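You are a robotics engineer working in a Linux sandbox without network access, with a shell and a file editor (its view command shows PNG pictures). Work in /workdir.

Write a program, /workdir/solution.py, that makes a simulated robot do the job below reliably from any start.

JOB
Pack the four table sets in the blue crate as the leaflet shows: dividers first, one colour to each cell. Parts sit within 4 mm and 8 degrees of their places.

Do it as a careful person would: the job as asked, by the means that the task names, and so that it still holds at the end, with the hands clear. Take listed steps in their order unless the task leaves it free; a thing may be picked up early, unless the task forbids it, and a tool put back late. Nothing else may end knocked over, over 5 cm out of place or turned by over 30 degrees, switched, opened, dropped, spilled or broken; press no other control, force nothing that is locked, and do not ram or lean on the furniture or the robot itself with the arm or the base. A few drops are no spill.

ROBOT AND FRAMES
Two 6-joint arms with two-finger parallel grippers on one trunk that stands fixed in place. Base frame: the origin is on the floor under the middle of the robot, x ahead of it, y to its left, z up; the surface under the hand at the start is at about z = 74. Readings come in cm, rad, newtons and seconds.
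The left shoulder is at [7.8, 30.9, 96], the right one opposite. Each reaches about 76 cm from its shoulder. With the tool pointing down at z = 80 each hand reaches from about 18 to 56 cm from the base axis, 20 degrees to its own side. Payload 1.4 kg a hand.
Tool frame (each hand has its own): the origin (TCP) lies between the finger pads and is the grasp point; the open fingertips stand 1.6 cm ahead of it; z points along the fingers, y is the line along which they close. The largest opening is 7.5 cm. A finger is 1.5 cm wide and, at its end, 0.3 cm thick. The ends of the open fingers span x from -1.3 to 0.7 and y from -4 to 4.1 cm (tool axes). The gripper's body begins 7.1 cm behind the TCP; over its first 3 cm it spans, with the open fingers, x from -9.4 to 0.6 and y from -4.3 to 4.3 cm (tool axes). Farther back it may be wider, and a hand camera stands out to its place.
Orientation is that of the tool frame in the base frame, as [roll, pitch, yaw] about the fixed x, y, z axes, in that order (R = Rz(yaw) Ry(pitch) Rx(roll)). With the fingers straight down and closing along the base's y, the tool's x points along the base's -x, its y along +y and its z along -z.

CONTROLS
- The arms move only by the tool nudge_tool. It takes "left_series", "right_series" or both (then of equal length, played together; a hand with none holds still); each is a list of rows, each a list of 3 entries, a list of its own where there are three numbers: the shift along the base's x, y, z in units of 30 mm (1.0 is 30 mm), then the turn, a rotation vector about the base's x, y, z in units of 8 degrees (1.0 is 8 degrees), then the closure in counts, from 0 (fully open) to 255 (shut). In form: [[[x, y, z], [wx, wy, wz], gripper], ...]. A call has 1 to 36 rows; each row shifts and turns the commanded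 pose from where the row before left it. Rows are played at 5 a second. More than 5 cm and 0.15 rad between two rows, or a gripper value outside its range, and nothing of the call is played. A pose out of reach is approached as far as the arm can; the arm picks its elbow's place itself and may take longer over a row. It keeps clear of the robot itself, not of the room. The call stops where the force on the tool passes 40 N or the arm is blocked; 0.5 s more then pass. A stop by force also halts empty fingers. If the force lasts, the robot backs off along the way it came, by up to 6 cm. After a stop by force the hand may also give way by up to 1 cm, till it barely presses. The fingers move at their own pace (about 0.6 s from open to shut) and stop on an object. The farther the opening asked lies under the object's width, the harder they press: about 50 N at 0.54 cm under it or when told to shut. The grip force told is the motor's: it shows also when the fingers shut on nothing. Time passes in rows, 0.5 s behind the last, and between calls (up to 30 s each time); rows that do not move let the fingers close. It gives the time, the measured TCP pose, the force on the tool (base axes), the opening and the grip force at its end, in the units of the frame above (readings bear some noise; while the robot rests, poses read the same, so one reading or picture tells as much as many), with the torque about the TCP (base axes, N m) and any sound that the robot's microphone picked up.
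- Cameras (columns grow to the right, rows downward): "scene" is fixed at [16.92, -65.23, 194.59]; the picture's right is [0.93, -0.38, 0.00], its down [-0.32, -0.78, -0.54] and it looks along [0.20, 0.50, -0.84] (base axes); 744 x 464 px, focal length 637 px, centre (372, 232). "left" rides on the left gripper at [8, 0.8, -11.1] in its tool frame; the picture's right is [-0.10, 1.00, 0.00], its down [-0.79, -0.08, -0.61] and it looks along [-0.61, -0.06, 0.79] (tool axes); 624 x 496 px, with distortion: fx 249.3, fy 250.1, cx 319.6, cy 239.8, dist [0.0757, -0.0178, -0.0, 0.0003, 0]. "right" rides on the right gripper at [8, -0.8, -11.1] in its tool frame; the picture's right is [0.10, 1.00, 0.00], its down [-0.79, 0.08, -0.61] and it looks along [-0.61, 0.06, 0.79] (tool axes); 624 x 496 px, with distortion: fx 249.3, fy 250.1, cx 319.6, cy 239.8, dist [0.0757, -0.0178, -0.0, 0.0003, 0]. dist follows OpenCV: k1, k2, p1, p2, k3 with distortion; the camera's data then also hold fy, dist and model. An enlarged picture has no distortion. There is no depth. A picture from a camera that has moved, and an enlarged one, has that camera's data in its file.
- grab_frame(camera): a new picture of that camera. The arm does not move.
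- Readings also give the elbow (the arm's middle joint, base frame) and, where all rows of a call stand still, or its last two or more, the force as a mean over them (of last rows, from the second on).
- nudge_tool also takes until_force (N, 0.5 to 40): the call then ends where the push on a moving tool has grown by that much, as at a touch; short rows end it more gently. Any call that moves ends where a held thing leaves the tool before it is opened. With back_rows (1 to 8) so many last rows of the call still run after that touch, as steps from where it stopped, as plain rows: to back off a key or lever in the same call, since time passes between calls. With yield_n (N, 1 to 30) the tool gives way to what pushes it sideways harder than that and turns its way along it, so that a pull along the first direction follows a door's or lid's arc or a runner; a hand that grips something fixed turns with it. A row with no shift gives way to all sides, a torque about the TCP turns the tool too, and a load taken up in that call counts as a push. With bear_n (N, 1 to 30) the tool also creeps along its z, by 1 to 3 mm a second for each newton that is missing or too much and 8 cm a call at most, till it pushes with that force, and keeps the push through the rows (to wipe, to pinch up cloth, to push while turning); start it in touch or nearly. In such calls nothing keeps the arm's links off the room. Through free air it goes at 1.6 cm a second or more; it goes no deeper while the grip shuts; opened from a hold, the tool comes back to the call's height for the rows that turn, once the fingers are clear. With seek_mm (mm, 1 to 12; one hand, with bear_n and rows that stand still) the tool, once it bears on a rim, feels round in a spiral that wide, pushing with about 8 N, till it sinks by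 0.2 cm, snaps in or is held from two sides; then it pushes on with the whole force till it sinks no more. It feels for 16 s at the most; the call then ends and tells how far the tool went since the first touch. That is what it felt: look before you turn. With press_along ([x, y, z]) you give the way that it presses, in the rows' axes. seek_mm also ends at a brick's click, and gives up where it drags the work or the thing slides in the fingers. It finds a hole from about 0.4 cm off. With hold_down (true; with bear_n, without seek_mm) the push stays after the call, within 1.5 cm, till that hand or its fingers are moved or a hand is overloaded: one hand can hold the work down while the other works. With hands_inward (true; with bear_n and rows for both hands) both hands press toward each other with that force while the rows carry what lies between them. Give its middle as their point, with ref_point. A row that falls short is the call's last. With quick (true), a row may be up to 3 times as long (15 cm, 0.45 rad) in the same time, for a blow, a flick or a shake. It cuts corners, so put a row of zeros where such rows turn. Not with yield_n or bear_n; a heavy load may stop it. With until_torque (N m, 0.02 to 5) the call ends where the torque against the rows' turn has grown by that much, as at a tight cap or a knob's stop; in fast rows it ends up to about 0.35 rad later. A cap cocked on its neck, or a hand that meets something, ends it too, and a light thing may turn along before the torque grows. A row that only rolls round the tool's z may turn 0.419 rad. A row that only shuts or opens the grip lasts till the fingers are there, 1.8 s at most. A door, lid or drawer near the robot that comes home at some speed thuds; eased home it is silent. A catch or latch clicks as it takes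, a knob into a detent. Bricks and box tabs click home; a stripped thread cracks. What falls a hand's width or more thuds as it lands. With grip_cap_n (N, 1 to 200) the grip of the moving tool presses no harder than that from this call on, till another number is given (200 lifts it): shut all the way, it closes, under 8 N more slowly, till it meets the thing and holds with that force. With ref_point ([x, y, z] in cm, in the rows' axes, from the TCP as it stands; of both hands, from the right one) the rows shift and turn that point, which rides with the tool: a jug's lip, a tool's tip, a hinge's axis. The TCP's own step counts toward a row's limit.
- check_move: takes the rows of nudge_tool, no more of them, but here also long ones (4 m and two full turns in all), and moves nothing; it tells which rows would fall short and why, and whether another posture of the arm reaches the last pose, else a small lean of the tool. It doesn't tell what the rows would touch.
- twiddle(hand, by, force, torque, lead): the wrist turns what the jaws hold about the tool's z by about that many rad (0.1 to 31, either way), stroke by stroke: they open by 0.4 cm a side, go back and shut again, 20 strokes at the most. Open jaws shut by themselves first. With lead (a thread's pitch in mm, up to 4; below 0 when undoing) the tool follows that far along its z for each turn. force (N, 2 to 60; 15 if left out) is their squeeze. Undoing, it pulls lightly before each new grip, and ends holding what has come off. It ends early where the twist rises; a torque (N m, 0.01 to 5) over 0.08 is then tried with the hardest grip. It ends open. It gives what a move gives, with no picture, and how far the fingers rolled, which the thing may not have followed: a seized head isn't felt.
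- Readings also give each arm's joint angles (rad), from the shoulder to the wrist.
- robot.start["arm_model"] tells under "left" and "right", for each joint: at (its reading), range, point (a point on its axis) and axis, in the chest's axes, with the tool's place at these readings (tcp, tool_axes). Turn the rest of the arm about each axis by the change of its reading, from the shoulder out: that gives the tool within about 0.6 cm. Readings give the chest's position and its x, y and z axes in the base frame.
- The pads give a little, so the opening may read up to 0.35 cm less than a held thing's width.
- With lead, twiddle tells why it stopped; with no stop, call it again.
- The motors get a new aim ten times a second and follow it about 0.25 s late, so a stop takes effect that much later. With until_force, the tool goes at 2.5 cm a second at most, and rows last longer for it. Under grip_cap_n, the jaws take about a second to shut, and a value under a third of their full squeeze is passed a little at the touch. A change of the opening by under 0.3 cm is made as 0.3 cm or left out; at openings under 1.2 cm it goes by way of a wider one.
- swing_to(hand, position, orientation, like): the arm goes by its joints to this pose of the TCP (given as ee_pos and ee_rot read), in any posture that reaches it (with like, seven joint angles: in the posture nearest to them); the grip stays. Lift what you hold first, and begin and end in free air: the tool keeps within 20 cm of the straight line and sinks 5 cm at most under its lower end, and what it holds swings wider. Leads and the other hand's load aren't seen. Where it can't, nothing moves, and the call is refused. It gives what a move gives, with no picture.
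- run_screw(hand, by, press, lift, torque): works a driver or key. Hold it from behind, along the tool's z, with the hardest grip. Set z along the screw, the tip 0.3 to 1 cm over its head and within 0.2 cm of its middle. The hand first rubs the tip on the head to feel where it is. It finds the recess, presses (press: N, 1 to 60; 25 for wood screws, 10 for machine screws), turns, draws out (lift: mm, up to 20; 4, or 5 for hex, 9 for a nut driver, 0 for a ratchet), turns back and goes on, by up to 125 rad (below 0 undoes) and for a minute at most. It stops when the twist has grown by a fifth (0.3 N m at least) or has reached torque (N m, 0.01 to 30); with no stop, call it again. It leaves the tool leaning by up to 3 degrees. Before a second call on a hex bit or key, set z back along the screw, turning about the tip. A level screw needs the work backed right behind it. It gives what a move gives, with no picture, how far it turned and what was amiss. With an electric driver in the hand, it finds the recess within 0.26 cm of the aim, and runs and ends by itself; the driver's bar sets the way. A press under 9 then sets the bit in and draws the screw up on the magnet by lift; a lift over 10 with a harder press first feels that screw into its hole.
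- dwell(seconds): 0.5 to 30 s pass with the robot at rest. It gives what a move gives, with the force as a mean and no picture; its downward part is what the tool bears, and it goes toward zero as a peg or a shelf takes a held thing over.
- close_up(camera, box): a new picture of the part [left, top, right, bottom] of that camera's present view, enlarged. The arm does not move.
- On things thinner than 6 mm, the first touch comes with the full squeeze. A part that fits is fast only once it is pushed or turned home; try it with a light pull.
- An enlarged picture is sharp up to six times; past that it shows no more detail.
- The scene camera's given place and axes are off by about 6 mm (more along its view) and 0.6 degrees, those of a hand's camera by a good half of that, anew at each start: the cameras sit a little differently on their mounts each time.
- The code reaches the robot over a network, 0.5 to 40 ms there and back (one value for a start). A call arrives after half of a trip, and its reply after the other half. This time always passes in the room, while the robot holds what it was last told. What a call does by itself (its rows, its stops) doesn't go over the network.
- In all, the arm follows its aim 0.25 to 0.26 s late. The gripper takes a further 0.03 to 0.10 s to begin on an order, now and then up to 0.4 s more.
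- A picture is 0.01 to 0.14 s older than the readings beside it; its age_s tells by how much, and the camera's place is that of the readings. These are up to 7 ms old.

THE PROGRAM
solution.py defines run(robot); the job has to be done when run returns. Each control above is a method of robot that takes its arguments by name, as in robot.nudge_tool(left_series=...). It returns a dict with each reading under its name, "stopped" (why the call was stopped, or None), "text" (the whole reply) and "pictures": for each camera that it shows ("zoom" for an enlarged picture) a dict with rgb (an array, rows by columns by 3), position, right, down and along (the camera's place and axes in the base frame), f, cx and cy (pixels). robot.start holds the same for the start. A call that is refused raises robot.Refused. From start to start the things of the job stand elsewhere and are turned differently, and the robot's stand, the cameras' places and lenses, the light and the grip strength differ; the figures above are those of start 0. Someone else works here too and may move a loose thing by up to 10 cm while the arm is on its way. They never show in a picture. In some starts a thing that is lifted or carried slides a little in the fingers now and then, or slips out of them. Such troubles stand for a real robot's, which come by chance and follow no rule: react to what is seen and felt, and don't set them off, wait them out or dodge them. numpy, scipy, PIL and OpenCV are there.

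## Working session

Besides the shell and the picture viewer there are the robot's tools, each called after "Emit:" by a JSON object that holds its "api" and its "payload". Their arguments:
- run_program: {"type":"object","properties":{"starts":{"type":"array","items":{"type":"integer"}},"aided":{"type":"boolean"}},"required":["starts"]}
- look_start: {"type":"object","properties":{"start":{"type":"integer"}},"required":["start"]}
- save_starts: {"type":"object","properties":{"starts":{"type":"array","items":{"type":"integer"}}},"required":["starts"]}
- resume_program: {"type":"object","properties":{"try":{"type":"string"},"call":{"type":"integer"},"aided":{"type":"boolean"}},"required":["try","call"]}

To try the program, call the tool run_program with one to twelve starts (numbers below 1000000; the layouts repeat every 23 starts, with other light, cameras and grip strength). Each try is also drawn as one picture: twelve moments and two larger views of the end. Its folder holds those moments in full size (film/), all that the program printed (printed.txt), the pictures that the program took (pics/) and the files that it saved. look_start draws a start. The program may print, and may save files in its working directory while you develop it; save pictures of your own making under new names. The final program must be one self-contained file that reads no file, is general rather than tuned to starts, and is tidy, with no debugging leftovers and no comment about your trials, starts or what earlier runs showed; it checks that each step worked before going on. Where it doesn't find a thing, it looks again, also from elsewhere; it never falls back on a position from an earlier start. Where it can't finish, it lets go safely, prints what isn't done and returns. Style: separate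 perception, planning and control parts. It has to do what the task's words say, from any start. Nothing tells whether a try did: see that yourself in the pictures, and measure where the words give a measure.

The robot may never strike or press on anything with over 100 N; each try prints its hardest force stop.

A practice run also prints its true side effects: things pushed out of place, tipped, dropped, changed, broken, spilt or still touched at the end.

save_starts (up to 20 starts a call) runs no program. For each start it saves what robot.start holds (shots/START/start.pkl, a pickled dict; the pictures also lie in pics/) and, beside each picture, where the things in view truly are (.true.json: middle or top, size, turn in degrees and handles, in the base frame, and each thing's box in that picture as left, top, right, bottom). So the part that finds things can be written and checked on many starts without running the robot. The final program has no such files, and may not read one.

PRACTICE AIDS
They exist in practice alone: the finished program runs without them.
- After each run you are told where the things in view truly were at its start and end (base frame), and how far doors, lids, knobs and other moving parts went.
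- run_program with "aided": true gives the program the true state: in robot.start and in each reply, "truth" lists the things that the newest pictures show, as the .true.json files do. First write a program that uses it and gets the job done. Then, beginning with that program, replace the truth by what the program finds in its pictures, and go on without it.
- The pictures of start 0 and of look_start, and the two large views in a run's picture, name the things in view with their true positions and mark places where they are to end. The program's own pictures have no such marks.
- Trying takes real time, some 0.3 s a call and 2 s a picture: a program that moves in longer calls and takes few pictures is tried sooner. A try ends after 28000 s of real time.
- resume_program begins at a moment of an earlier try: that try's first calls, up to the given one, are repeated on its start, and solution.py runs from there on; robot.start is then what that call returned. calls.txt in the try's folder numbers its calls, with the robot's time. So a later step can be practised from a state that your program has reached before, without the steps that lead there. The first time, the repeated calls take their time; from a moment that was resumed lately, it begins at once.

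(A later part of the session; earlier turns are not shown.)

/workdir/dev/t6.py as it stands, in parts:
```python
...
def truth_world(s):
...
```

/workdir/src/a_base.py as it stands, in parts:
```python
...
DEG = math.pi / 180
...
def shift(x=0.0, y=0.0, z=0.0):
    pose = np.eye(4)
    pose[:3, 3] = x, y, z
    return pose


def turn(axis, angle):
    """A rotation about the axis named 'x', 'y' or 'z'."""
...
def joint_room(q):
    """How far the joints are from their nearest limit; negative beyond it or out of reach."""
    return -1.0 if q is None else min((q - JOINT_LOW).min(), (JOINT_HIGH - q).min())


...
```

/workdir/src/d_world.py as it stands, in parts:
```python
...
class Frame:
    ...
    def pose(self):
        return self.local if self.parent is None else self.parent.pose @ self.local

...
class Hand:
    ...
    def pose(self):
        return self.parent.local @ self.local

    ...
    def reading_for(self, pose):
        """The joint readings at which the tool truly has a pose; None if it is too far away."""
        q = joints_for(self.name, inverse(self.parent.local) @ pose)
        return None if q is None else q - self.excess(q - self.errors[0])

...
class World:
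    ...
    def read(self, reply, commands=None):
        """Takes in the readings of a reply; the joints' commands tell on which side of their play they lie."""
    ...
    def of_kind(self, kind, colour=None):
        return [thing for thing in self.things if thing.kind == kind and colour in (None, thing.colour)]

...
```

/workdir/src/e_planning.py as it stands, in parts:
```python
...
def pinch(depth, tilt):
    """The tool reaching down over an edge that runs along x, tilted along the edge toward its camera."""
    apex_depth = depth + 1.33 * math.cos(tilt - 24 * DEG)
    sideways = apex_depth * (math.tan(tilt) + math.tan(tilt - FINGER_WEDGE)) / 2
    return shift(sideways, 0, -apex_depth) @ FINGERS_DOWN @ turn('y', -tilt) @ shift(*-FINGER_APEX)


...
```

```bash
cd /workdir && cat src/g_task.py src/z_dev.py; cat dev/rp.py dev/t6.py dev/h.py dev/lg.sh dev/rep.py
```

```text
# ======================================================================================================
# TASK
# ======================================================================================================

class Setback(Exception):
    """A step did not work out and may be tried again."""


class Packer:
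    def __init__(self, robot):
        self.world = World(robot.start)
        self.rig = Rig(robot, self.world)
        self.steps = leaflet_steps()
        self.parked = set()
        self.placed = {}

    # --- moving ---------------------------------------------------------------------------------------

    def park(self, hand):
        if hand not in self.parked:
            self.rig.get_in_step(hand)
            self.rig.follow(hand, plan_path(hand, Surroundings(self.world), parking_joints(self.world, hand), hand.gap))
            self.parked.add(hand)

    def travel(self, hand, q, gap=None, load=None):
        """Takes an arm to joint readings, with the other arm out of the way."""
        for other in self.world.hands.values():
            if other is not hand:
                self.park(other)
        self.parked.discard(hand)
        self.rig.get_in_step(hand)
        if gap is not None:
            self.rig.set_gap(hand, gap)
        self.rig.follow(hand, plan_path(hand, Surroundings(self.world, [load]), q, max(gap or 0, hand.gap), load))

    # --- looking --------------------------------------------------------------------------------------

    def slack(self, thing):
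        """How a thing may have moved since it was last seen."""
        if isinstance(thing.parent, Hand):
            return spread_of((0.4, 0.05, 0.4), (0.02, 0.08, 0.02), inverse(thing.local) @ shift(z=0.7))
        return resting_spread(thing.pose, 0.5, SPIN_DOUBT[thing.kind], 0.05, 0.005)

    def look(self, camera, target=None, radius=0.0):
        """Takes a picture and updates all that it shows. Gives the view and, per thing, whether it was found."""
        view = self.rig.picture(camera, target, radius)
        return view, {thing: self.world.observe(view, thing, self.slack(thing)) for thing in self.world.things}

    def find_crate(self):
        for name, q in lookouts():
            self.travel(self.world.hands[name], q)
            if self.world.discover_crate(self.rig.picture(name)):
                return
        raise Setback('the crate was not found')

    def survey(self):
        """Finds the parts beside the crate, and learns each arm's errors from views of the crate on the way."""
        world, views = self.world, []
        wanted = Counter((place.kind, place.colour) for step in self.steps for place in step)
        for name in HANDS:
            hand, used = world.hands[name], []
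            for x, y in ((0, 0), (0, 0), (0, 0), (0, 22), (6, 34), (-8, 42), (0, 48)):
                q = viewpoint(hand, Surroundings(world), apply(world.crate.pose, (x, y * SIDE[name], 0)), used)
                if q is not None:
                    used.append(q)
                    self.travel(hand, q)
                    view = self.look(name)[0]
                    world.see_jaws(view)
                    if y:
                        views.append((view, inverse(world.crate.pose) @ view.pose))
            self.look('scene', world.crate.pose[:3, 3], 17)
            view = self.look('scene', apply(world.crate.pose, (0, -32 * SIDE[name], 3)), 20)[0]
            views.append((view, inverse(world.crate.pose) @ view.pose))
        for view, local in views:
            view.pose = world.crate.pose @ local
        world.discover([view for view, _ in views], wanted)

    # --- one part -------------------------------------------------------------------------------------

    def goal(self, place):
        return self.world.crate.pose @ place.local

    def pick(self, thing, plan):
        hand, grasp, rig = plan.hand, plan.grasp, self.rig
        reach = inverse(thing.pose) @ plan.pick
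        self.travel(hand, hand.reading_for(moved(plan.pick, 4 * way_out(plan.pick))), grasp.entry_gap)
        if not self.look(hand.name)[1][thing]:
            raise Setback(f'the {thing} is not where it was')
        tool = thing.pose @ reach
        rig.line(hand, moved(tool, 2.5 * way_out(tool)), moved(tool, 0.4 * way_out(tool)))
        self.look(hand.name)
        tips = apply(thing.pose @ reach, [Z])
        rig.aim(hand, [Z], tips, 0.12)
        for _ in range(3):
            if apply(hand.pose, Z)[2] > tips[0, 2] + 0.12:
                rig.lower(hand, Z, tips[0, 2])
        leaning = np.linalg.norm(twist_between(grasp.closing, grasp.holding)[3:])
        if thing.kind == 'divider' and leaning > 5 * DEG:
            rig.grip(hand, grasp.width + 1.9 * math.sin(leaning) - 0.15)
            rig.line(hand, moved(hand.pose, 1.8 * Z), stride=0.6)
        rig.grip(hand, 0)
        held = inverse(grasp.holding) @ grasp.closing @ inverse(hand.pose) @ thing.pose @ reach @ inverse(grasp.closing)
        self.world.put(thing, hand.pose @ held, spread_of((0.3, 0.2, 0.3), (0.15 if thing.round else 0.04, 0.06, 0.05),
                                                          inverse(held) @ shift(z=0.7)), hand)
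        rig.line(hand, moved(plan.pick, LIFT * Z))
        self.look(hand.name)
        self.look('scene', apply(thing.pose, thing.shape.middle), 9)
        if hand.gap < 0.05:
            raise Setback(f'the {thing} is not in the fingers')

    def tool_for(self, thing, seat, height=0.0):
        """The tool's pose that holds a thing above a seat, which is a pose in the crate's axes."""
        return moved(self.world.crate.pose @ seat @ inverse(thing.local), height * Z)

    def aim_at(self, thing, seat, points, tolerance):
        """Aims points of a held thing at where they are in a seat. Gives the first one's height there."""
        targets = apply(self.world.crate.pose @ seat, points)
        self.rig.aim(thing.parent, apply(thing.local, points), targets, tolerance)
        return targets[0, 2]

    def lower(self, thing, point, height):
        return self.rig.lower(thing.parent, apply(thing.local, point), height)

    def look_at_work(self, hand):
        self.look('scene', self.world.crate.pose[:3, 3] + 4 * Z, 17)
        self.look(hand.name)

    def insert_divider(self, thing, seat):
        """Dips the end that the hand's camera can't see into its slot, slides it home, and lets the other down."""
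        hand, rig = thing.parent, self.rig
        ends = np.array([12.7 * X, -12.7 * X])

        def slanted(short, height, slant):
            return seat @ shift(12.7 - short, 0, height) @ turn('y', slant * DEG) @ shift(-12.7)

        rig.line(hand, self.tool_for(thing, slanted(0.3, 4.9, 4.5)))
        self.look_at_work(hand)
        top = self.aim_at(thing, slanted(0.3, 4.2, 4.5), ends, 0.07)
        if self.lower(thing, ends[0], top - 0.9) > 0.55:
            raise Setback('A missed')
        rig.line(hand, self.tool_for(thing, slanted(-0.25, 3.1, 4.5)), stride=0.6)
        self.look_at_work(hand)
        rig.line(hand, self.tool_for(thing, slanted(-0.25, 3.1, 0)), self.tool_for(thing, seat, -0.2), stride=0.7)

    def insert_spoon(self, thing, seat):
        hand, rig = thing.parent, self.rig
        rig.line(hand, self.tool_for(thing, seat, 3.7))
        self.look_at_work(hand)
        top = self.aim_at(thing, moved(seat, 3 * Z), [0 * Z], 0.07)
        if self.lower(thing, 0 * Z, top - 0.8) > 0.5:
            raise Setback('spoon missed')
        rig.line(hand, self.tool_for(thing, seat, 1.8), self.tool_for(thing, seat, -0.1), stride=0.7)

    def set_vessel(self, thing, seat):
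        hand, rig = thing.parent, self.rig
        rig.line(hand, self.tool_for(thing, seat, 5.5), self.tool_for(thing, seat, 0.8))
        self.look_at_work(hand)
        self.lower(thing, 0 * Z, self.aim_at(thing, seat, [0 * Z], 0.07) - 0.15)

    def put_down(self, thing, place, plan):
        hand, rig = plan.hand, self.rig
        seat = min((place.local @ spin @ plan.grasp.release for spin in symmetries(thing)),
                   key=lambda seat: np.linalg.norm(twist_between(self.tool_for(thing, seat), plan.drop)[3:]))
        self.travel(hand, hand.reading_for(self.tool_for(thing, seat, LIFT)), load=thing)
        self.look(hand.name)
        {'divider': self.insert_divider, 'spoon': self.insert_spoon}.get(thing.kind, self.set_vessel)(thing, seat)
        self.look(hand.name)
        rig.grip(hand, plan.grasp.exit_gap)
        pose = self.world.crate.pose @ seat @ inverse(plan.grasp.release)
        self.world.put(thing, pose, resting_spread(pose, 0.25, SPIN_DOUBT[thing.kind], 0.25, 0.03), self.world.crate)
        rig.line(hand, moved(hand.pose, 5 * way_out(hand.pose)))
        self.look_at_work(hand)

    def do_step(self, places):
        for colour in dict.fromkeys(place.colour for place in places):
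            own = [place for place in places if place.colour == colour]
            things = self.world.of_kind(own[0].kind, colour)
            costs = {(thing, i): min(50, plan_transfer(self.world, thing, self.goal(place)).cost)
                     for thing in things for i, place in enumerate(own)}
            order = min(itertools.permutations(things), key=lambda o: sum(costs[t, i] for i, t in enumerate(o)))
            for thing, place in zip(order, own):
                plan = plan_transfer(self.world, thing, self.goal(place))
                if plan.hand is None:
                    print('no plan', thing)
                    continue
                try:
                    self.pick(thing, plan)
                    self.put_down(thing, place, plan)
                except (Setback, Blocked) as trouble:
                    print(thing, trouble)
                    self.rig.grip(plan.hand, plan.grasp.entry_gap)
                    self.world.put(thing, thing.pose, spread_of(1, 0.05))

    def pack(self):
        for name in HANDS:
            self.world.see_jaws(self.rig.picture(name))
        self.find_crate()
        self.survey()
        for places in self.steps:
            self.do_step(places)
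        for hand in self.world.hands.values():
            self.park(hand)


def run(robot):
    Packer(robot).pack()


# ---- development hooks ----
import pickle as _pk, time as _tm, traceback as _tb
np.set_printoptions(precision=2, suppress=True, linewidth=200)
_F = None; _EV = []; _S = dict(n=0, t=0, truth=None, sight=[], depth=0, ids={})
def _log(*a): print('%4d %6.1f' % (_S['n'], _S['t']), *a, file=_F, flush=True)
def _id(t): return _S['ids'].setdefault(t, len(_S['ids']))
def _nm(t): return '%s%s%d' % (t.colour[0], t.kind[:2], _id(t))
def _tw(a, b): return twist_between(a, b) * [10, 10, 10, 57.3, 57.3, 57.3]
class _Proxy:
    def __init__(s, r): s._r = r; s.start = r.start; s.Refused = r.Refused
    def __getattr__(s, name):
        def f(**k):
            r = getattr(s._r, name)(**k); _S['n'] += 1; _S['t'] = r.get('time', _S['t'])
            if r.get('pictures'): _S['truth'] = r.get('truth')
            if r.get('stopped') or any(w in r['text'] for w in ('sound', 'heard', 'thud', 'click', 'out of reach')): _log('TEXT', r['stopped'], [l for l in r['text'].split('\n') if any(w in l for w in ('sound', 'heard', 'thud', 'click', 'out of reach', 'stop'))])
            return r
        return f
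def _wrap(cls, name):
    def deco(f):
        orig = getattr(cls, name); setattr(cls, name, lambda *a, **k: f(orig, *a, **k))
    return deco
@_wrap(World, 'read')
def _(o, w, reply, commands=None):
    o(w, reply, commands); _S['reply'] = reply
    if commands: _EV.append(('read', _S['n'], {k: v for k, v in reply.items() if k.startswith(('left', 'right', 'time'))}, {h.name: np.array(q) for h, q in commands.items()}))
@_wrap(World, 'put')
def _(o, w, t, pose, spread, parent=None):
    o(w, t, pose, spread, parent)
    _EV.append(('put', _id(t), t.kind, t.colour, t.local, spread, parent and getattr(parent, 'name', 'crate')))
@_wrap(World, 'view')
def _(o, w, camera, picture):
    v = o(w, camera, picture); v.n = _S['n']; _EV.append(('view', v.n, camera, _S['truth'])); return v
@_wrap(World, 'see_jaws')
def _(o, w, v): _EV.append(('jaws', v.n)); o(w, v)
@_wrap(World, 'fit')
def _(o, *a): g = o(*a); _S['sight'].append(g); return g
@_wrap(World, 'observe')
def _(o, w, v, t, slack=None):
    _EV.append(('observe', v.n, _id(t), slack)); _S['sight'] = []; r = o(w, v, t, slack)
    v.__dict__.setdefault('res', {})[t] = (r, [g for g in _S['sight'] if g]); return r
def _truth_rel(w, t):
    T = _S['truth']; T = T.get('things') if isinstance(T, dict) else T
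    for x in T or []:
        if x['name'] == 'blue crate': _S['crate'] = shift(*x['centre'][:2], 74) @ turn('z', (x['yaw'] + 90) * DEG)
    if 'crate' not in _S: return ''
    est = apply(inverse(w.crate.pose) @ t.pose, t.shape.middle)
    c = [(apply(inverse(_S['crate']), x['centre']), x) for x in T or [] if x['name'].startswith(t.colour) and x['name'].endswith(t.kind)]
    c = [e for e in c if np.linalg.norm(e[0] - est) < 6]
    return 'true-est %s tilt %s/%.0f' % (((c[0][0] - est) * 10).round(1), c[0][1]['tilt'], tilt_of(t.pose) / DEG) if c else ''
@_wrap(Packer, 'look')
def _(o, p, *a, **k):
    w = p.world; f = _S.get('focus'); before = f and inverse(w.cameras[a[0]].pose) @ f.pose
    v, res = o(p, *a, **k)
    im = cv2.resize(np.clip(v.rgb[:, :, ::-1] * 1.3, 0, 255).astype(np.uint8), None, fx=1.5, fy=1.5, interpolation=cv2.INTER_CUBIC); s = ''
    for t, (r, gs) in getattr(v, 'res', {}).items():
        pose = inverse(v.pose) @ t.pose
        if r is None and t is not f: continue
        u = (v.project(apply(pose, visible_outline(v, t, pose, w.blockers(v, t, pose)).points)) + .5) * 1.5 - .5
        for q in u: cv2.circle(im, (int(q[0] * 16), int(q[1] * 16)), 10, (255, 0, 255) if r else (0, 0, 255), -1, cv2.LINE_AA, 4)
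        txt = '/'.join('%.2f(%.0f)' % (g.quality, g.surprise) for g in gs)
        if t is f or t is w.crate or not r: s += ' %s%s:%s,%d' % ('' if r else '!', _nm(t), txt, len(u))
    cv2.putText(im, str(v.n), (5, 20), 0, .7, (0, 255, 255), 2); cv2.imwrite('ov%03d.jpg' % v.n, im if v.camera == 'scene' else im[:570])
    _log('look', v.camera[0], s, *(('| d', _tw(before, inverse(v.pose) @ f.pose).round(1), _truth_rel(w, f)) if f else ()))
    return v, res
@_wrap(Rig, 'follow')
def _(o, rig, h, path, *a, **k):
    q0 = h.reading.copy(); o(rig, h, path, *a, **k); _EV.append(('follow', _S['n'], h.name, q0, path[-1], rig.drives[h].command, h.reading.copy(), rig.drives[h].heading.copy()))
    a, b, c = (tool_at(h.name, q) for q in (q0, path[-1], h.reading))
    _log('  move', h.name[0], 'by', (b - a)[:3, 3], 'miss', ((c - b)[:3, 3] * 10).round(1), 'dq', ((h.reading - path[-1]) * 1000).round().astype(int), 'F', np.round(_S['reply'][h.name + '_force']).astype(int), 'gap', h.gap)
@_wrap(Rig, 'grip')
def _(o, rig, h, gap, **k): o(rig, h, gap, **k); _log('  grip', round(gap, 2), k, '->', h.gap, h.grip_force)
@_wrap(Packer, 'pick')
def _(o, p, t, plan):
    _S['focus'] = t; _log('PICK', _nm(t), plan.hand.name, 'cost %.1f' % plan.cost, t.pose[:3, 3], 'z', plan.pick[:3, 2], 'x', plan.pick[:3, 0]); r = o(p, t, plan)
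    _log('HELD', _tw(inverse(plan.grasp.holding), t.local)[:3].round(1), 'axis in tool', t.local[:3, 2], 'planned', inverse(plan.grasp.holding)[:3, 2]); return r
@_wrap(Packer, 'put_down')
def _(o, p, t, place, *a):
    _log('PUT', _nm(t), place.local[:3, 3]); r = o(p, t, place, *a)
    _log('PLACED', _nm(t), ((t.local - place.local)[:3, 3] * 10).round(1), 'tilt %.1f' % (tilt_of(t.local) / DEG)); return r
@_wrap(Packer, 'survey')
def _(o, p):
    o(p); _log('SURVEY', len(p.world.things), *['%s %s' % (_nm(t), t.pose[:2, 3].round(1)) for t in p.world.things])
_run = run
def run(robot):
    global _F; _F = open('log.txt', 'w'); t0 = _tm.time()
    st = {k: v for k, v in robot.start.items() if k != 'pictures'}; st['pictures'] = {c: {k: v for k, v in p.items() if k != 'rgb'} for c, p in robot.start['pictures'].items()}
    try: _run(_Proxy(robot))
    except Exception: _log(_tb.format_exc()); print(_tb.format_exc()[-600:])
    finally: _pk.dump((st, _EV), open('events.pkl', 'wb')); print('real %.0f s cpu %.0f' % (_tm.time() - t0, _tm.process_time()))
exec(open('/workdir/dev/h.py').read())
def replay(run,until=10**9,hook=None):
    run='/workdir/runs/'+run
    st,ev=pickle.load(open(run+'/events.pkl','rb')); w=World(st); files=sorted(glob.glob(run+'/pics/*zoom.png'),key=lambda f:int(f.split('/')[-1].split('_')[0]))
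    T={};V={};k=0
    for e in ev:
        if e[0] in('read','view') and e[1]>until: break
        if e[0]=='read': w.read(e[2],{w.hands[n]:q for n,q in e[3].items()})
        elif e[0]=='put':
            _,i,kind,col,local,sp,par=e
            if hook and hook(w,e,V,T)=='stop': break
            t=T.setdefault(i,Thing(kind,col))
            if kind=='crate': w.crate=t
            p=None if par is None else w.hands.get(par,w.crate)
            w.put(t,local if p is None else p.pose@local,sp,p)
        elif e[0]=='view':
            v=V[e[1]]=w.view(e[2],loadpic(files[k])); v.truth=e[3]; v.n=e[1]; k+=1
            if len(V)>24: V.pop(min(V))
        elif e[0]=='jaws': w.see_jaws(V[e[1]])
        elif e[0]=='loosen': w.tracker.loosen(T[e[1]],e[2])
        elif e[0]=='forget': w.forget(T[e[1]])
        elif e[0]=='observe':
            if hook and hook(w,e,V,T)=='stop': break
            v=V[e[1]]; w.observe(v,T[e[2]],e[3]); v.local=inverse(w.crate.pose)@v.pose
    return w,V,T
def overlay(w,view,k=1,gain=1.3,extra=[]):
    it=[]
    for t,P,c in [(t,t.pose,(255,0,255)) for t in w.things]+[(t,P,(0,255,255)) for t,P in extra]:
        pose=inverse(view.pose)@P
        o=visible_outline(view,t,pose,w.blockers(view,t,pose)); it.append((apply(pose,o.points),c,''))
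    im=draw(view,it,k,gain); cv2.putText(im,str(getattr(view,'n','')),(5,20),0,.7,(0,255,255),2); return im
exec(open('/workdir/dev/h.py').read())
def truth_world(s):
    st=pickle.load(open(f'/workdir/shots/{s}/start.pkl','rb')); w=World(st)
    for t in json.load(open(f'/workdir/shots/{s}/pics/000_scene.true.json'))['things']:
        k,c,T=truth_pose(t); w.put(Thing(k,c),T,spread_of(.1,.01))
    w.crate=w.things[0]
    y=w.of_kind('divider','yellow')[0].pose@turn('z',90*DEG)
    for k,c,T in [('bowl',c,y@shift(a,b)) for c,a,b in(('white',-22,9.5),('green',-9.8,9.5),('green',-22,-2.3),('white',-9.8,-2.3))]+[('spoon',c,y@shift(a,-12.8)) for c,a in(('white',-23.85),('green',-18.25),('white',-12.65),('green',-7.05))]+[('cup','green',shift(*(a*w.of_kind('cup','white')[0].pose[:3,3]+(1-a)*w.of_kind('cup','white')[1].pose[:3,3]))) for a in(1/3,2/3)]:
        if all(np.linalg.norm(t.pose[:3,3]-T[:3,3])>5 for t in w.of_kind(k,c)): w.put(Thing(k,c),T,spread_of(.1,.01))
    return w
if __name__=='__main__':
  for s in map(int,sys.argv[1:]):
    w=truth_world(s); t0=time.time(); out=''
    for step in leaflet_steps():
        out+=' '+step[0].kind[:3]+':'
        for col in dict.fromkeys(p.colour for p in step):
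            ps=[p for p in step if p.colour==col]; ts=w.of_kind(step[0].kind,col)
            C={(t,i):plan_transfer(w,t,w.crate.pose@p.local) for t in ts for i,p in enumerate(ps)}
            best=min(itertools.permutations(ts),key=lambda o:sum(min(C[t,i].cost,50) for i,t in enumerate(o)))
            for i,t in enumerate(best):
                c=C[t,i]; out+=' %s%.1f'%(c.hand.name[0] if c.hand else '',c.cost)
                if t.kind=='divider' and c.hand: out+='(o%.0f t%.0f l%.0f)'%(c.grasp.holding[0,3],180-tilt_of(c.grasp.holding)/DEG,abs(math.asin(c.pick[2,1]))/DEG)
                w.put(t,w.crate.pose@ps[i].local,spread_of(.1,.01),w.crate)
    print(s,len(w.things),w.crate.pose[:2,3].round(),out,'%.0fs'%(time.time()-t0),flush=True)
import sys,glob,json,pickle,time,os
os.environ['OMP_NUM_THREADS']='1';os.environ['OPENBLAS_NUM_THREADS']='1'
for _f in sorted(glob.glob('/workdir/src/[a-y]_*.py')): exec(compile(open(_f).read(),_f,'exec'))
np.set_printoptions(precision=2,suppress=True,linewidth=170)
def undist(p):
    p=dict(p)
    if p.get('dist') is not None:
        K=np.array([[p['f'],0,p['cx']],[0,p['fy'],p['cy']],[0,0,1]]);K2=K.copy();K2[1,1]=p['f']
        p['rgb']=cv2.undistort(np.ascontiguousarray(p['rgb']),K,np.array(p['dist']),None,K2)
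    return p
def loadpic(f):
    j=json.load(open(f[:-3]+'json')); j['rgb']=cv2.imread(f)[:,:,::-1]; return undist(j)
def draw(view,items,k=2,gain=1.3):
    im=cv2.resize(np.clip(view.rgb[:,:,::-1]*gain,0,255).astype(np.uint8),None,fx=k,fy=k,interpolation=cv2.INTER_CUBIC)
    for pts,col,txt in items:
        u=(view.project(pts)+.5)*k-.5
        for p in u: cv2.circle(im,(int(p[0]*16),int(p[1]*16)),14,col,-1,cv2.LINE_AA,4)
        if txt and len(u): cv2.putText(im,txt,tuple(u.mean(0).astype(int)),0,.45,(0,255,255),1)
    return im
def overlay(w,view,k=2,txt={},gain=1.3):
    it=[]
    for t in w.things:
        pose=inverse(w.cameras[view.camera].pose)@t.pose
        o=visible_outline(view,t,pose,w.blockers(view.camera,t,pose)); it.append((apply(pose,o.points),(255,0,255),txt.get(t,'')))
    return draw(view,it,k,gain)
def sheet(ims,nc,out='/workdir/dev/a.png'):
    H=max(i.shape[0] for i in ims);W=max(i.shape[1] for i in ims)
    ims=[np.pad(i,((0,H-i.shape[0]),(0,W-i.shape[1]),(0,0))) for i in ims]
    while len(ims)%nc: ims.append(ims[0]*0)
    cv2.imwrite(out,np.vstack([np.hstack(ims[i:i+nc]) for i in range(0,len(ims),nc)]))
def truth_pose(t):
    kind=t['name'].split()[-1]; col=t['name'].split()[0]
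    T=shift(t['centre'][0],t['centre'][1],t['foot_top_z'][0])@turn('z',(t['yaw']+(0 if kind=='divider' else 90))*DEG)
    if kind=='spoon': T=T@shift(-.35)
    return kind,col,T
awk -v a=$2 -v b=$3 '$1>=a&&$1<=b' /workdir/runs/$1/log.txt | sed -E 's/ ![a-z]+[0-9]+:[^ ]+//g; s/ +/ /g; s/\[ /[/g; s/ \]/]/g' | cut -d' ' -f2,4- | cut -c1-${4:-170}
def rep(f,*pairs):
    f='/workdir/src/'+f; s=open(f).read()
    for a,b in zip(pairs[::2],pairs[1::2]):
        assert s.count(a)==1,(s.count(a),a); s=s.replace(a,b)
    open(f,'w').write(s)
```

View /workdir/start0/pics/000_scene.png

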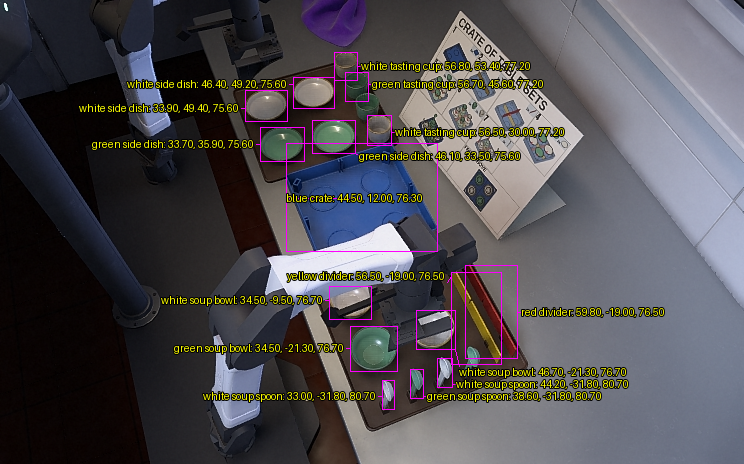

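```bash
cd /workdir && for r in 013_start12 013_start3; do grep -n -E "PICK|PLACED|SURVEY" runs/$r/log.txt | cut -c1-75 | head -7; done; sh dev/lg.sh 013_start12 38 100 150
```

```text
36:  40   68.3 SURVEY 17 bcr0 [44.9 17.2] wcu1 [56.8 35.4] ydi2 [ 57.7 -14.
37:  40   68.3 PICK ydi2 right cost 2.2 [ 57.67 -14.64  74.4 ] z [ 0.02  0.
59:  59  108.8 PICK rdi15 right cost 3.1 [ 60.9  -14.57  74.37] z [ 0.16  0
89:  86  154.7 PICK gdi4 left cost 1.9 [46.15 40.94 74.25] z [ 0.34 -0.42 -
123: 117  200.5 PLACED gdi4 [-1.  -0.1 -0.9] tilt 1.1
124: 117  200.5 PICK gdi13 left cost 1.7 [32.   40.49 74.36] z [ 0.23 -0.5 
156: 146  238.5 PLACED gdi13 [ 1.4 -8.7  0.9] tilt 8.9
36:  40   76.9 SURVEY 16 bcr0 [39.5  7.7] gdi1 [29.1 31.1] gdi2 [41.8 31.4]
37:  40   76.9 PICK ydi6 right cost 0.4 [ 52.05 -23.16  74.4 ] z [-0.    0.
65:  65  121.0 PICK gdi2 left cost 2.1 [41.8  31.29 74.4 ] z [ 0.6   0.12 -
100:  98  174.4 PLACED gdi2 [-0.7  2.4  2.8] tilt 3.3
101:  98  174.4 PICK gdi1 left cost 1.8 [29.17 31.1  74.35] z [-0.06 -0.55 
133: 127  214.7 PLACED gdi1 [ 0.9 -0.2 -1.7] tilt 1.4
134: 127  214.7 PICK wdi3 left cost 1.6 [28.95 44.58 74.42] z [ 0.35 -0.42 
38 look r bcr0:0.95(4),92
39 look s bcr0:1.00(0),176
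40 look s bcr0:1.00(0),62
40 SURVEY 17 bcr0 [44.9 17.2] wcu1 [56.8 35.4] ydi2 [57.7 -14.6] gbo3 [48.1 -4.7] gdi4 [46.3 40.9] gcu5 [56.6 51.] wbo6 [47.8 -16.5] gcu7 [56.6 43.1] 
40 PICK ydi2 right cost 2.2 [57.67 -14.64 74.4] z [0.02 0.57 -0.82] x [-0.03 -0.82 -0.57]
41 move r by [12.38 12.45 -11.04] miss [-1.7 -1.1 -1.] dq [-1 -2 7 1 1 2] F [-14 -1 1] gap 2.42
42 look r bcr0:0.87(4),132 ydi2:0.97(8),128 | d [-4.7 4.8 3.3 4.1 -0.8 -0.1] true-est [1.9 4.9 -1.] tilt 0/4
43 move r by [-0.12 -0.07 -3.17] miss [6.3 0.1 18.7] dq [-1 -29 -16 12 1 -2] F [6 0 1] gap 2.42
44 look r bcr0:0.83(6)/0.85(8),134 ydi2:0.59(2)/0.62(7),112 | d [-3.3 1.1 -1.4 0.4 -0.3 -0.1] true-est [2.7 7. -1.] tilt 0/4
45 move r by [-0.06 -0.47 -0.18] miss [-1.2 0.3 -0.6] dq [1 1 0 4 0 1] F [-1 0 0] gap 2.42
46 move r by [0.21 -0.08 -0.03] miss [-1.8 0.3 -0.3] dq [2 0 0 7 3 1] F [-1 0 0] gap 2.42
47 move r by [-0.69 -0.07 -2.] miss [-1.8 -0.3 -1.6] dq [0 -15 37 -22 0 0] F [1 -1 2] gap 2.42
48 grip 0 {} -> 0.21 60.3
49 move r by [0.16 0.61 6.69] miss [1.9 0.6 6.2] dq [1 -14 3 -6 0 7] F [10 -2 -1] gap 0.21
50 look r bcr0:0.82(32)/0.85(5),106 ydi2:0.71(11)/0.68(9),38 | d [-3.4 5.1 -5.9 2.7 9.1 2.5] true-est [7.6 6.7 7.5] tilt 1/7
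51 look s ydi2:0.89(57)/0.97(19),109 | d [15.6 -2.8 13.3 -3.1 -8.2 -1.9] true-est [4.9 -7.5 -4.2] tilt 1/2
51 HELD [15.1 2.1 8.1] axis in tool [-0.55 0. -0.84] planned [-0.57 0. -0.82]
51 PUT ydi2 [0. 0. 0.4]
52 move r by [-13.01 29.88 -0.84] miss [-4.3 -0.1 5.2] dq [7 -12 -1 19 7 4] F [-5 -6 -2] gap 0.21
53 look r bcr0:0.80(19)/0.84(8),113 | d [0.1 0. -0.2 -0. -0. 0.1] true-est [0.5 -7.8 -6.] tilt 2/2
54 move r by [0.73 0.37 -0.69] miss [-0.5 -0.2 -3.9] dq [0 5 5 -6 -2 3] F [-11 -11 0] gap 0.21
55 look s bcr0:0.98(81)/1.00(2),155 | d [-1.6 -2.1 0.4 0.1 -0.1 -0.2] true-est [2.8 -3.8 -4.4] tilt 5/5
56 look r bcr0:0.90(7),117 ydi2:0.55(10)/0.58(10),54 | d [-4. -1.3 -3.9 0.1 0.1 -0.2] true-est [1.6 -0.3 -1.2] tilt 5/5
57 move r by [0.2 0.88 0.29] miss [0.1 0.6 1.2] dq [0 -3 3 -3 -2 0] F [0 0 1] gap 0.21
58 move r by [-0.27 -0.26 -1.63] miss [2.4 4.8 6.6] dq [1 -3 -14 -7 -7 2] F [-12 -11 3] gap 0.21
59 grip 2.4 {} -> 2.39 0.0
59 PICK rdi15 right cost 3.1 [60.9 -14.57 74.37] z [0.16 0.57 -0.81] x [0.07 -0.82 -0.56]
60 move r by [15.1 -34.27 0.33] miss [-1.8 -2. -3.1] dq [-3 -2 15 -8 2 1] F [0 1 4] gap 2.39
61 look r bcr0:0.81(4)/0.77(4),120 rdi15:0.83(2)/0.84(1),135 | d [-1. 0.9 -1. 0.1 0.1 -0.1] true-est [1. -2.1 -1.4] tilt 0/0
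62 move r by [0.72 -0.03 -3.32] miss [-1.3 0.3 -2.5] dq [1 2 4 -2 2 -2] F [-6 1 2] gap 2.39
63 look r bcr0:0.76(6)/0.75(3),82 rdi15:0.62(6)/0.66(2),103 | d [0.5 -0.4 -0.1 -0.1 -0.1 0.1] true-est [0.5 -2.4 -1.8] tilt 0/0
64 move r by [0.33 0.02 0.07] miss [-0.5 0.6 -0.] dq [1 0 1 1 0 0] F [-1 0 1] gap 2.39
65 move r by [-0.08 -0. -0.22] miss [1.1 0.2 -2.1] dq [0 5 -1 -8 0 0] F [-9 0 2] gap 2.39
66 grip 0.48 {} -> 0.42 1.8
67 move r by [0.01 -0.01 1.8] miss [-1.7 -0.3 -2.6] dq [-1 0 10 -5 -1 0] F [-1 0 -4] gap 0.4
68 grip 0 {} -> 0.21 60.2
69 move r by [0.53 -0.28 5.29] miss [-1.2 1. 0.5] dq [3 -6 8 -2 4 2] F [0 0 -4] gap 0.21
70 look r bcr0:0.82(2)/0.84(3),90 rdi15:1.00(33)/1.00(19),42 | d [-0.1 9.2 1.3 0.3 7.4 1.7] true-est [2.7 -3.2 7.4] tilt 11/13
71 look s rdi15:0.94(14),106 | d [-0.8 -3.2 10.9 -0. -4. -1.3] true-est [1.5 -2.1 -3.5] tilt 11/11
71 HELD [-1.5 0.3 -1.] axis in tool [-0.62 0.01 -0.78] planned [-0.57 0. -0.82]
71 PUT rdi15 [0. 0. 0.4]
72 move r by [-22.12 38.35 0.26] miss [-1.7 -0.1 -2.6] dq [0 19 -32 28 -8 0] F [-6 -13 0] gap 0.21
73 look r bcr0:0.96(11),148 | d [-0.1 -0. -0.1 -0. 0.1 -0.] true-est [-0.1 -0.3 -2.3] tilt 2/1
74 move r by [-0.01 0.16 0.35] miss [-1.8 0.9 -0.7] dq [1 15 -30 20 -8 -4] F [-5 -9 1] gap 0.21
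75 look s bcr0:1.00(4),137 rdi15:0.84(1)/0.84(0),130 | d [-1.8 0.2 -1.8 0.7 1. -0.] true-est [0.1 -0.1 -0.] tilt 6/6
76 look r bcr0:0.98(1),155 rdi15:0.42(1)/0.82(27),44 | d [-0.3 6.7 14.6 0.5 -6.3 3.1] true-est [2.1 -7.1 -14.9] tilt 6/1
77 move r by [0.73 0.02 0.25] miss [0.2 3.9 -0.] dq [1 28 -56 21 -7 0] F [-5 -11 -2] gap 0.21
78 move r by [0.01 -0.37 -0.01] miss [-1.9 -1.4 6.2] dq [0 2 -31 35 -6 -2] F [-4 -7 -2] gap 0.21
79 move r by [0.23 0.22 0.1] miss [3.2 6.2 18.2] dq [1 5 -74 26 1 2] F [-4 -6 0] gap 0.21
80 move r by [-0.27 -0.56 -0.15] miss [-2.5 -4.8 -8.9] dq [0 2 26 2 -1 -3] F [0 -1 -2] gap 0.21
81 move r by [0.21 0.45 0.1] miss [-0.1 -0.4 6.7] dq [-1 0 -28 23 -3 1] F [-2 -4 0] gap 0.21
82 move r by [-0.04 0.12 -0.01] miss [2.4 4.9 10.9] dq [1 -6 -24 -4 1 1] F [-2 -4 1] gap 0.21
83 move r by [-0.18 -0.5 -0.11] miss [-5.8 -10.3 -20.9] dq [0 1 69 -2 -1 -3] F [3 7 -1] gap 0.21
84 move r by [0.54 0.98 0.22] miss [4.3 7.3 18.5] dq [0 19 -101 32 0 3] F [-2 -4 1] gap 0.21
85 move r by [-0.74 -1.31 -7.21] miss [-0.4 -1.1 -1.4] dq [10 -17 46 -23 37 3] F [-4 -4 5] gap 0.21
86 grip 2.4 {} -> 2.39 0.0
86 PICK gdi4 left cost 1.9 [46.15 40.94 74.25] z [0.34 -0.42 -0.84] x [-0.84 -0.54 -0.07]
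87 move r by [-16.2 -63.52 20.53] miss [-3.4 2.9 -2.2] dq [1 -11 19 -1 5 -2] F [-2 6 -3] gap 2.39
88 move l by [28. -5.21 -19.35] miss [-0.4 1.6 -0.7] dq [-2 1 -2 -1 6 0] F [-6 -5 2] gap 1.89
89 look l bcr0:0.96(12),57 gdi4:0.96(2),80 | d [-0.2 -3.7 1.6 -0.1 0.3 0.1] true-est [7.5 -0. 0.2] tilt 0/1
90 move l by [0.97 -2.27 -2.91] miss [-0.5 1. -0.2] dq [-3 3 -4 4 0 2] F [-1 2 3] gap 1.89
91 look l bcr0:0.96(2),54 gdi4:0.89(8),76 | d [0.6 -0.5 0. -0. 0. 0.3] true-est [7.4 -0. 0.3] tilt 0/1
92 move l by [0.38 -0.18 0.21] miss [-0.8 -0.9 0.8] dq [0 0 -1 7 -3 -1] F [-3 -2 1] gap 1.89
93 move l by [0.11 0.1 -0.04] miss [-1. -0. -0.3] dq [0 0 0 4 4 0] F [-4 -2 2] gap 1.89
94 move l by [-0.23 -0.16 -0.55] miss [0.1 -0.2 0.4] dq [0 0 0 1 -1 0] F [-2 -1 3] gap 1.89
95 grip 0 {} -> 0.4 59.9
96 move l by [0.05 0.11 6.39] miss [-0.8 1.5 -3.6] dq [0 10 -6 2 11 -2] F [-1 1 -5] gap 0.4
97 look l bcr0:0.91(8),68 gdi4:1.00(2),60 | d [-1.7 -1.8 -0.4 -2.9 -0.7 -1.] true-est [5.8 0.9 1.4] tilt 2/1
98 look s | d [-0. 0. 0. -0. 0. -0.] true-est [5.8 1. 1.4] tilt 2/1
98 HELD [-0.8 -0.4 -2.7] axis in tool [-0.05 -0.53 -0.85] planned [-0.07 -0.54 -0.84]
98 PUT gdi4 [6.47 6.47 0.4]
99 move l by [4.81 -19.09 2.63] miss [-2.1 1.3 -3.3] dq [-2 8 -1 8 6 2] F [1 1 2] gap 0.4
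100 look l bcr0:0.96(10),53 gdi4:0.89(5),60 | d [0.1 0.5 0.4 0. -0.3 0.2] true-est [3.3 -1.2 1.3] tilt 17/16
```

```bash
cd /workdir && cat > dev/t11.py <<'E'
exec(open('/workdir/dev/t6.py').read().split("if __name__")[0])
for s in (3,0,12,17,1,4,7,16):
    w=truth_world(s); h=w.hands['right']; print('layout',s,w.crate.pose[:2,3].round(), 'cups',[t.pose[:2,3].round() for t in w.of_kind('cup','white')])
    for col,loc in (('yellow',shift(z=.4)@turn('z',90*DEG)),('red',shift(z=.4))):
        t=w.of_kind('divider',col)[0]; P=shift(*t.pose[:3,3])@turn('z',90*DEG); out=''
        for off in (-2.5,-5):
            for tilt in (22,35,44,52):
                hold=shift(off,0,4.2)@pinch(1.4,tilt*DEG)
                q=h.reading_for(w.crate.pose@loc@hold)
                need=None
                for lean in range(0,50,2):
                    qq=h.reading_for(P@shift(off,0,3.5)@turn('x',-lean*DEG)@shift(z=.7)@pinch(1.4,tilt*DEG))
                    if joint_room(qq)>.035 and qq[2]>.78: need=lean;break
                out+=' | o%.0f t%d e%.2f l%s'%(off,tilt,0 if q is None else q[2],need)
        print('  ',col[0],out)
E
python3 dev/t11.py
```

```text
layout 3 [40.  7.] cups [array([52., 48.]), array([52., 25.])]
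   y  | o-2 t22 e1.43 l0 | o-2 t35 e1.66 l0 | o-2 t44 e1.80 l0 | o-2 t52 e1.90 l0 | o-5 t22 e1.53 l0 | o-5 t35 e1.74 l0 | o-5 t44 e1.87 l0 | o-5 t52 e1.96 l0
   r  | o-2 t22 e1.39 l0 | o-2 t35 e1.60 l0 | o-2 t44 e1.72 l0 | o-2 t52 e1.81 l0 | o-5 t22 e1.48 l0 | o-5 t35 e1.67 l0 | o-5 t44 e1.78 l0 | o-5 t52 e1.86 l0
layout 0 [44. 12.] cups [array([57., 53.]), array([56., 30.])]
   y  | o-2 t22 e0.78 l0 | o-2 t35 e1.18 l0 | o-2 t44 e1.36 l0 | o-2 t52 e1.50 l0 | o-5 t22 e0.98 l0 | o-5 t35 e1.30 l0 | o-5 t44 e1.46 l0 | o-5 t52 e1.58 l0
   r  | o-2 t22 e0.70 l6 | o-2 t35 e1.10 l6 | o-2 t44 e1.28 l6 | o-2 t52 e1.40 l8 | o-5 t22 e0.90 l6 | o-5 t35 e1.21 l6 | o-5 t44 e1.36 l8 | o-5 t52 e1.47 l10
layout 12 [44. 17.] cups [array([56., 59.]), array([56., 35.])]
   y  | o-2 t22 e0.00 l2 | o-2 t35 e0.85 l0 | o-2 t44 e1.12 l0 | o-2 t52 e1.29 l0 | o-5 t22 e0.41 l0 | o-5 t35 e1.03 l0 | o-5 t44 e1.25 l0 | o-5 t52 e1.40 l0
   r  | o-2 t22 e0.00 l10 | o-2 t35 e0.47 l8 | o-2 t44 e0.84 l8 | o-2 t52 e1.02 l8 | o-5 t22 e0.00 l8 | o-5 t35 e0.72 l8 | o-5 t44 e0.96 l8 | o-5 t52 e1.11 l8
layout 17 [49. 17.] cups [array([58., 58.]), array([58., 35.])]
   y  | o-2 t22 e0.00 l0 | o-2 t35 e0.00 l0 | o-2 t44 e0.68 l0 | o-2 t52 e0.95 l0 | o-5 t22 e0.00 l0 | o-5 t35 e0.48 l0 | o-5 t44 e0.89 l0 | o-5 t52 e1.09 l0
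   r  | o-2 t22 e0.00 l8 | o-2 t35 e0.00 l6 | o-2 t44 e0.41 l6 | o-2 t52 e0.79 l6 | o-5 t22 e0.00 l8 | o-5 t35 e0.00 l6 | o-5 t44 e0.71 l6 | o-5 t52 e0.94 l8
layout 1 [44. 27.] cups [array([58., 68.]), array([58., 45.])]
   y  | o-2 t22 e0.00 l6 | o-2 t35 e0.00 l2 | o-2 t44 e0.00 l0 | o-2 t52 e0.41 l0 | o-5 t22 e0.00 l4 | o-5 t35 e0.00 l0 | o-5 t44 e0.00 l0 | o-5 t52 e0.79 l0
   r  | o-2 t22 e0.00 l14 | o-2 t35 e0.00 l10 | o-2 t44 e0.00 l8 | o-2 t52 e0.00 l6 | o-5 t22 e0.00 l12 | o-5 t35 e0.00 l8 | o-5 t44 e0.00 l6 | o-5 t52 e0.00 l4
layout 4 [49. 22.] cups [array([62., 64.]), array([62., 40.])]
   y  | o-2 t22 e0.00 l16 | o-2 t35 e0.00 l12 | o-2 t44 e0.00 l12 | o-2 t52 e0.40 l10 | o-5 t22 e0.00 l14 | o-5 t35 e0.00 l12 | o-5 t44 e0.00 l12 | o-5 t52 e0.76 l12
   r  | o-2 t22 e0.00 l24 | o-2 t35 e0.00 l20 | o-2 t44 e0.00 l20 | o-2 t52 e0.00 l20 | o-5 t22 e0.00 l22 | o-5 t35 e0.00 l20 | o-5 t44 e0.00 l20 | o-5 t52 e0.00 l20
layout 7 [50. 27.] cups [array([62., 68.]), array([62., 45.])]
   y  | o-2 t22 e0.00 l18 | o-2 t35 e0.00 l14 | o-2 t44 e0.00 l12 | o-2 t52 e0.00 l10 | o-5 t22 e0.00 l16 | o-5 t35 e0.00 l12 | o-5 t44 e0.00 l12 | o-5 t52 e0.00 l10
   r  | o-2 t22 e0.00 l26 | o-2 t35 e0.00 l22 | o-2 t44 e0.00 l22 | o-2 t52 e0.00 l20 | o-5 t22 e0.00 l24 | o-5 t35 e0.00 l22 | o-5 t44 e0.00 l20 | o-5 t52 e0.00 l20
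layout 16 [54. 27.] cups [array([62., 68.]), array([62., 45.])]
   y  | o-2 t22 e0.00 l14 | o-2 t35 e0.00 l10 | o-2 t44 e0.00 l8 | o-2 t52 e0.00 l6 | o-5 t22 e0.00 l12 | o-5 t35 e0.00 l10 | o-5 t44 e0.00 l8 | o-5 t52 e0.00 l6
   r  | o-2 t22 e0.00 l22 | o-2 t35 e0.00 l18 | o-2 t44 e0.00 l18 | o-2 t52 e0.00 l16 | o-5 t22 e0.00 l20 | o-5 t35 e0.00 l18 | o-5 t44 e0.00 l16 | o-5 t52 e0.00 l16
```

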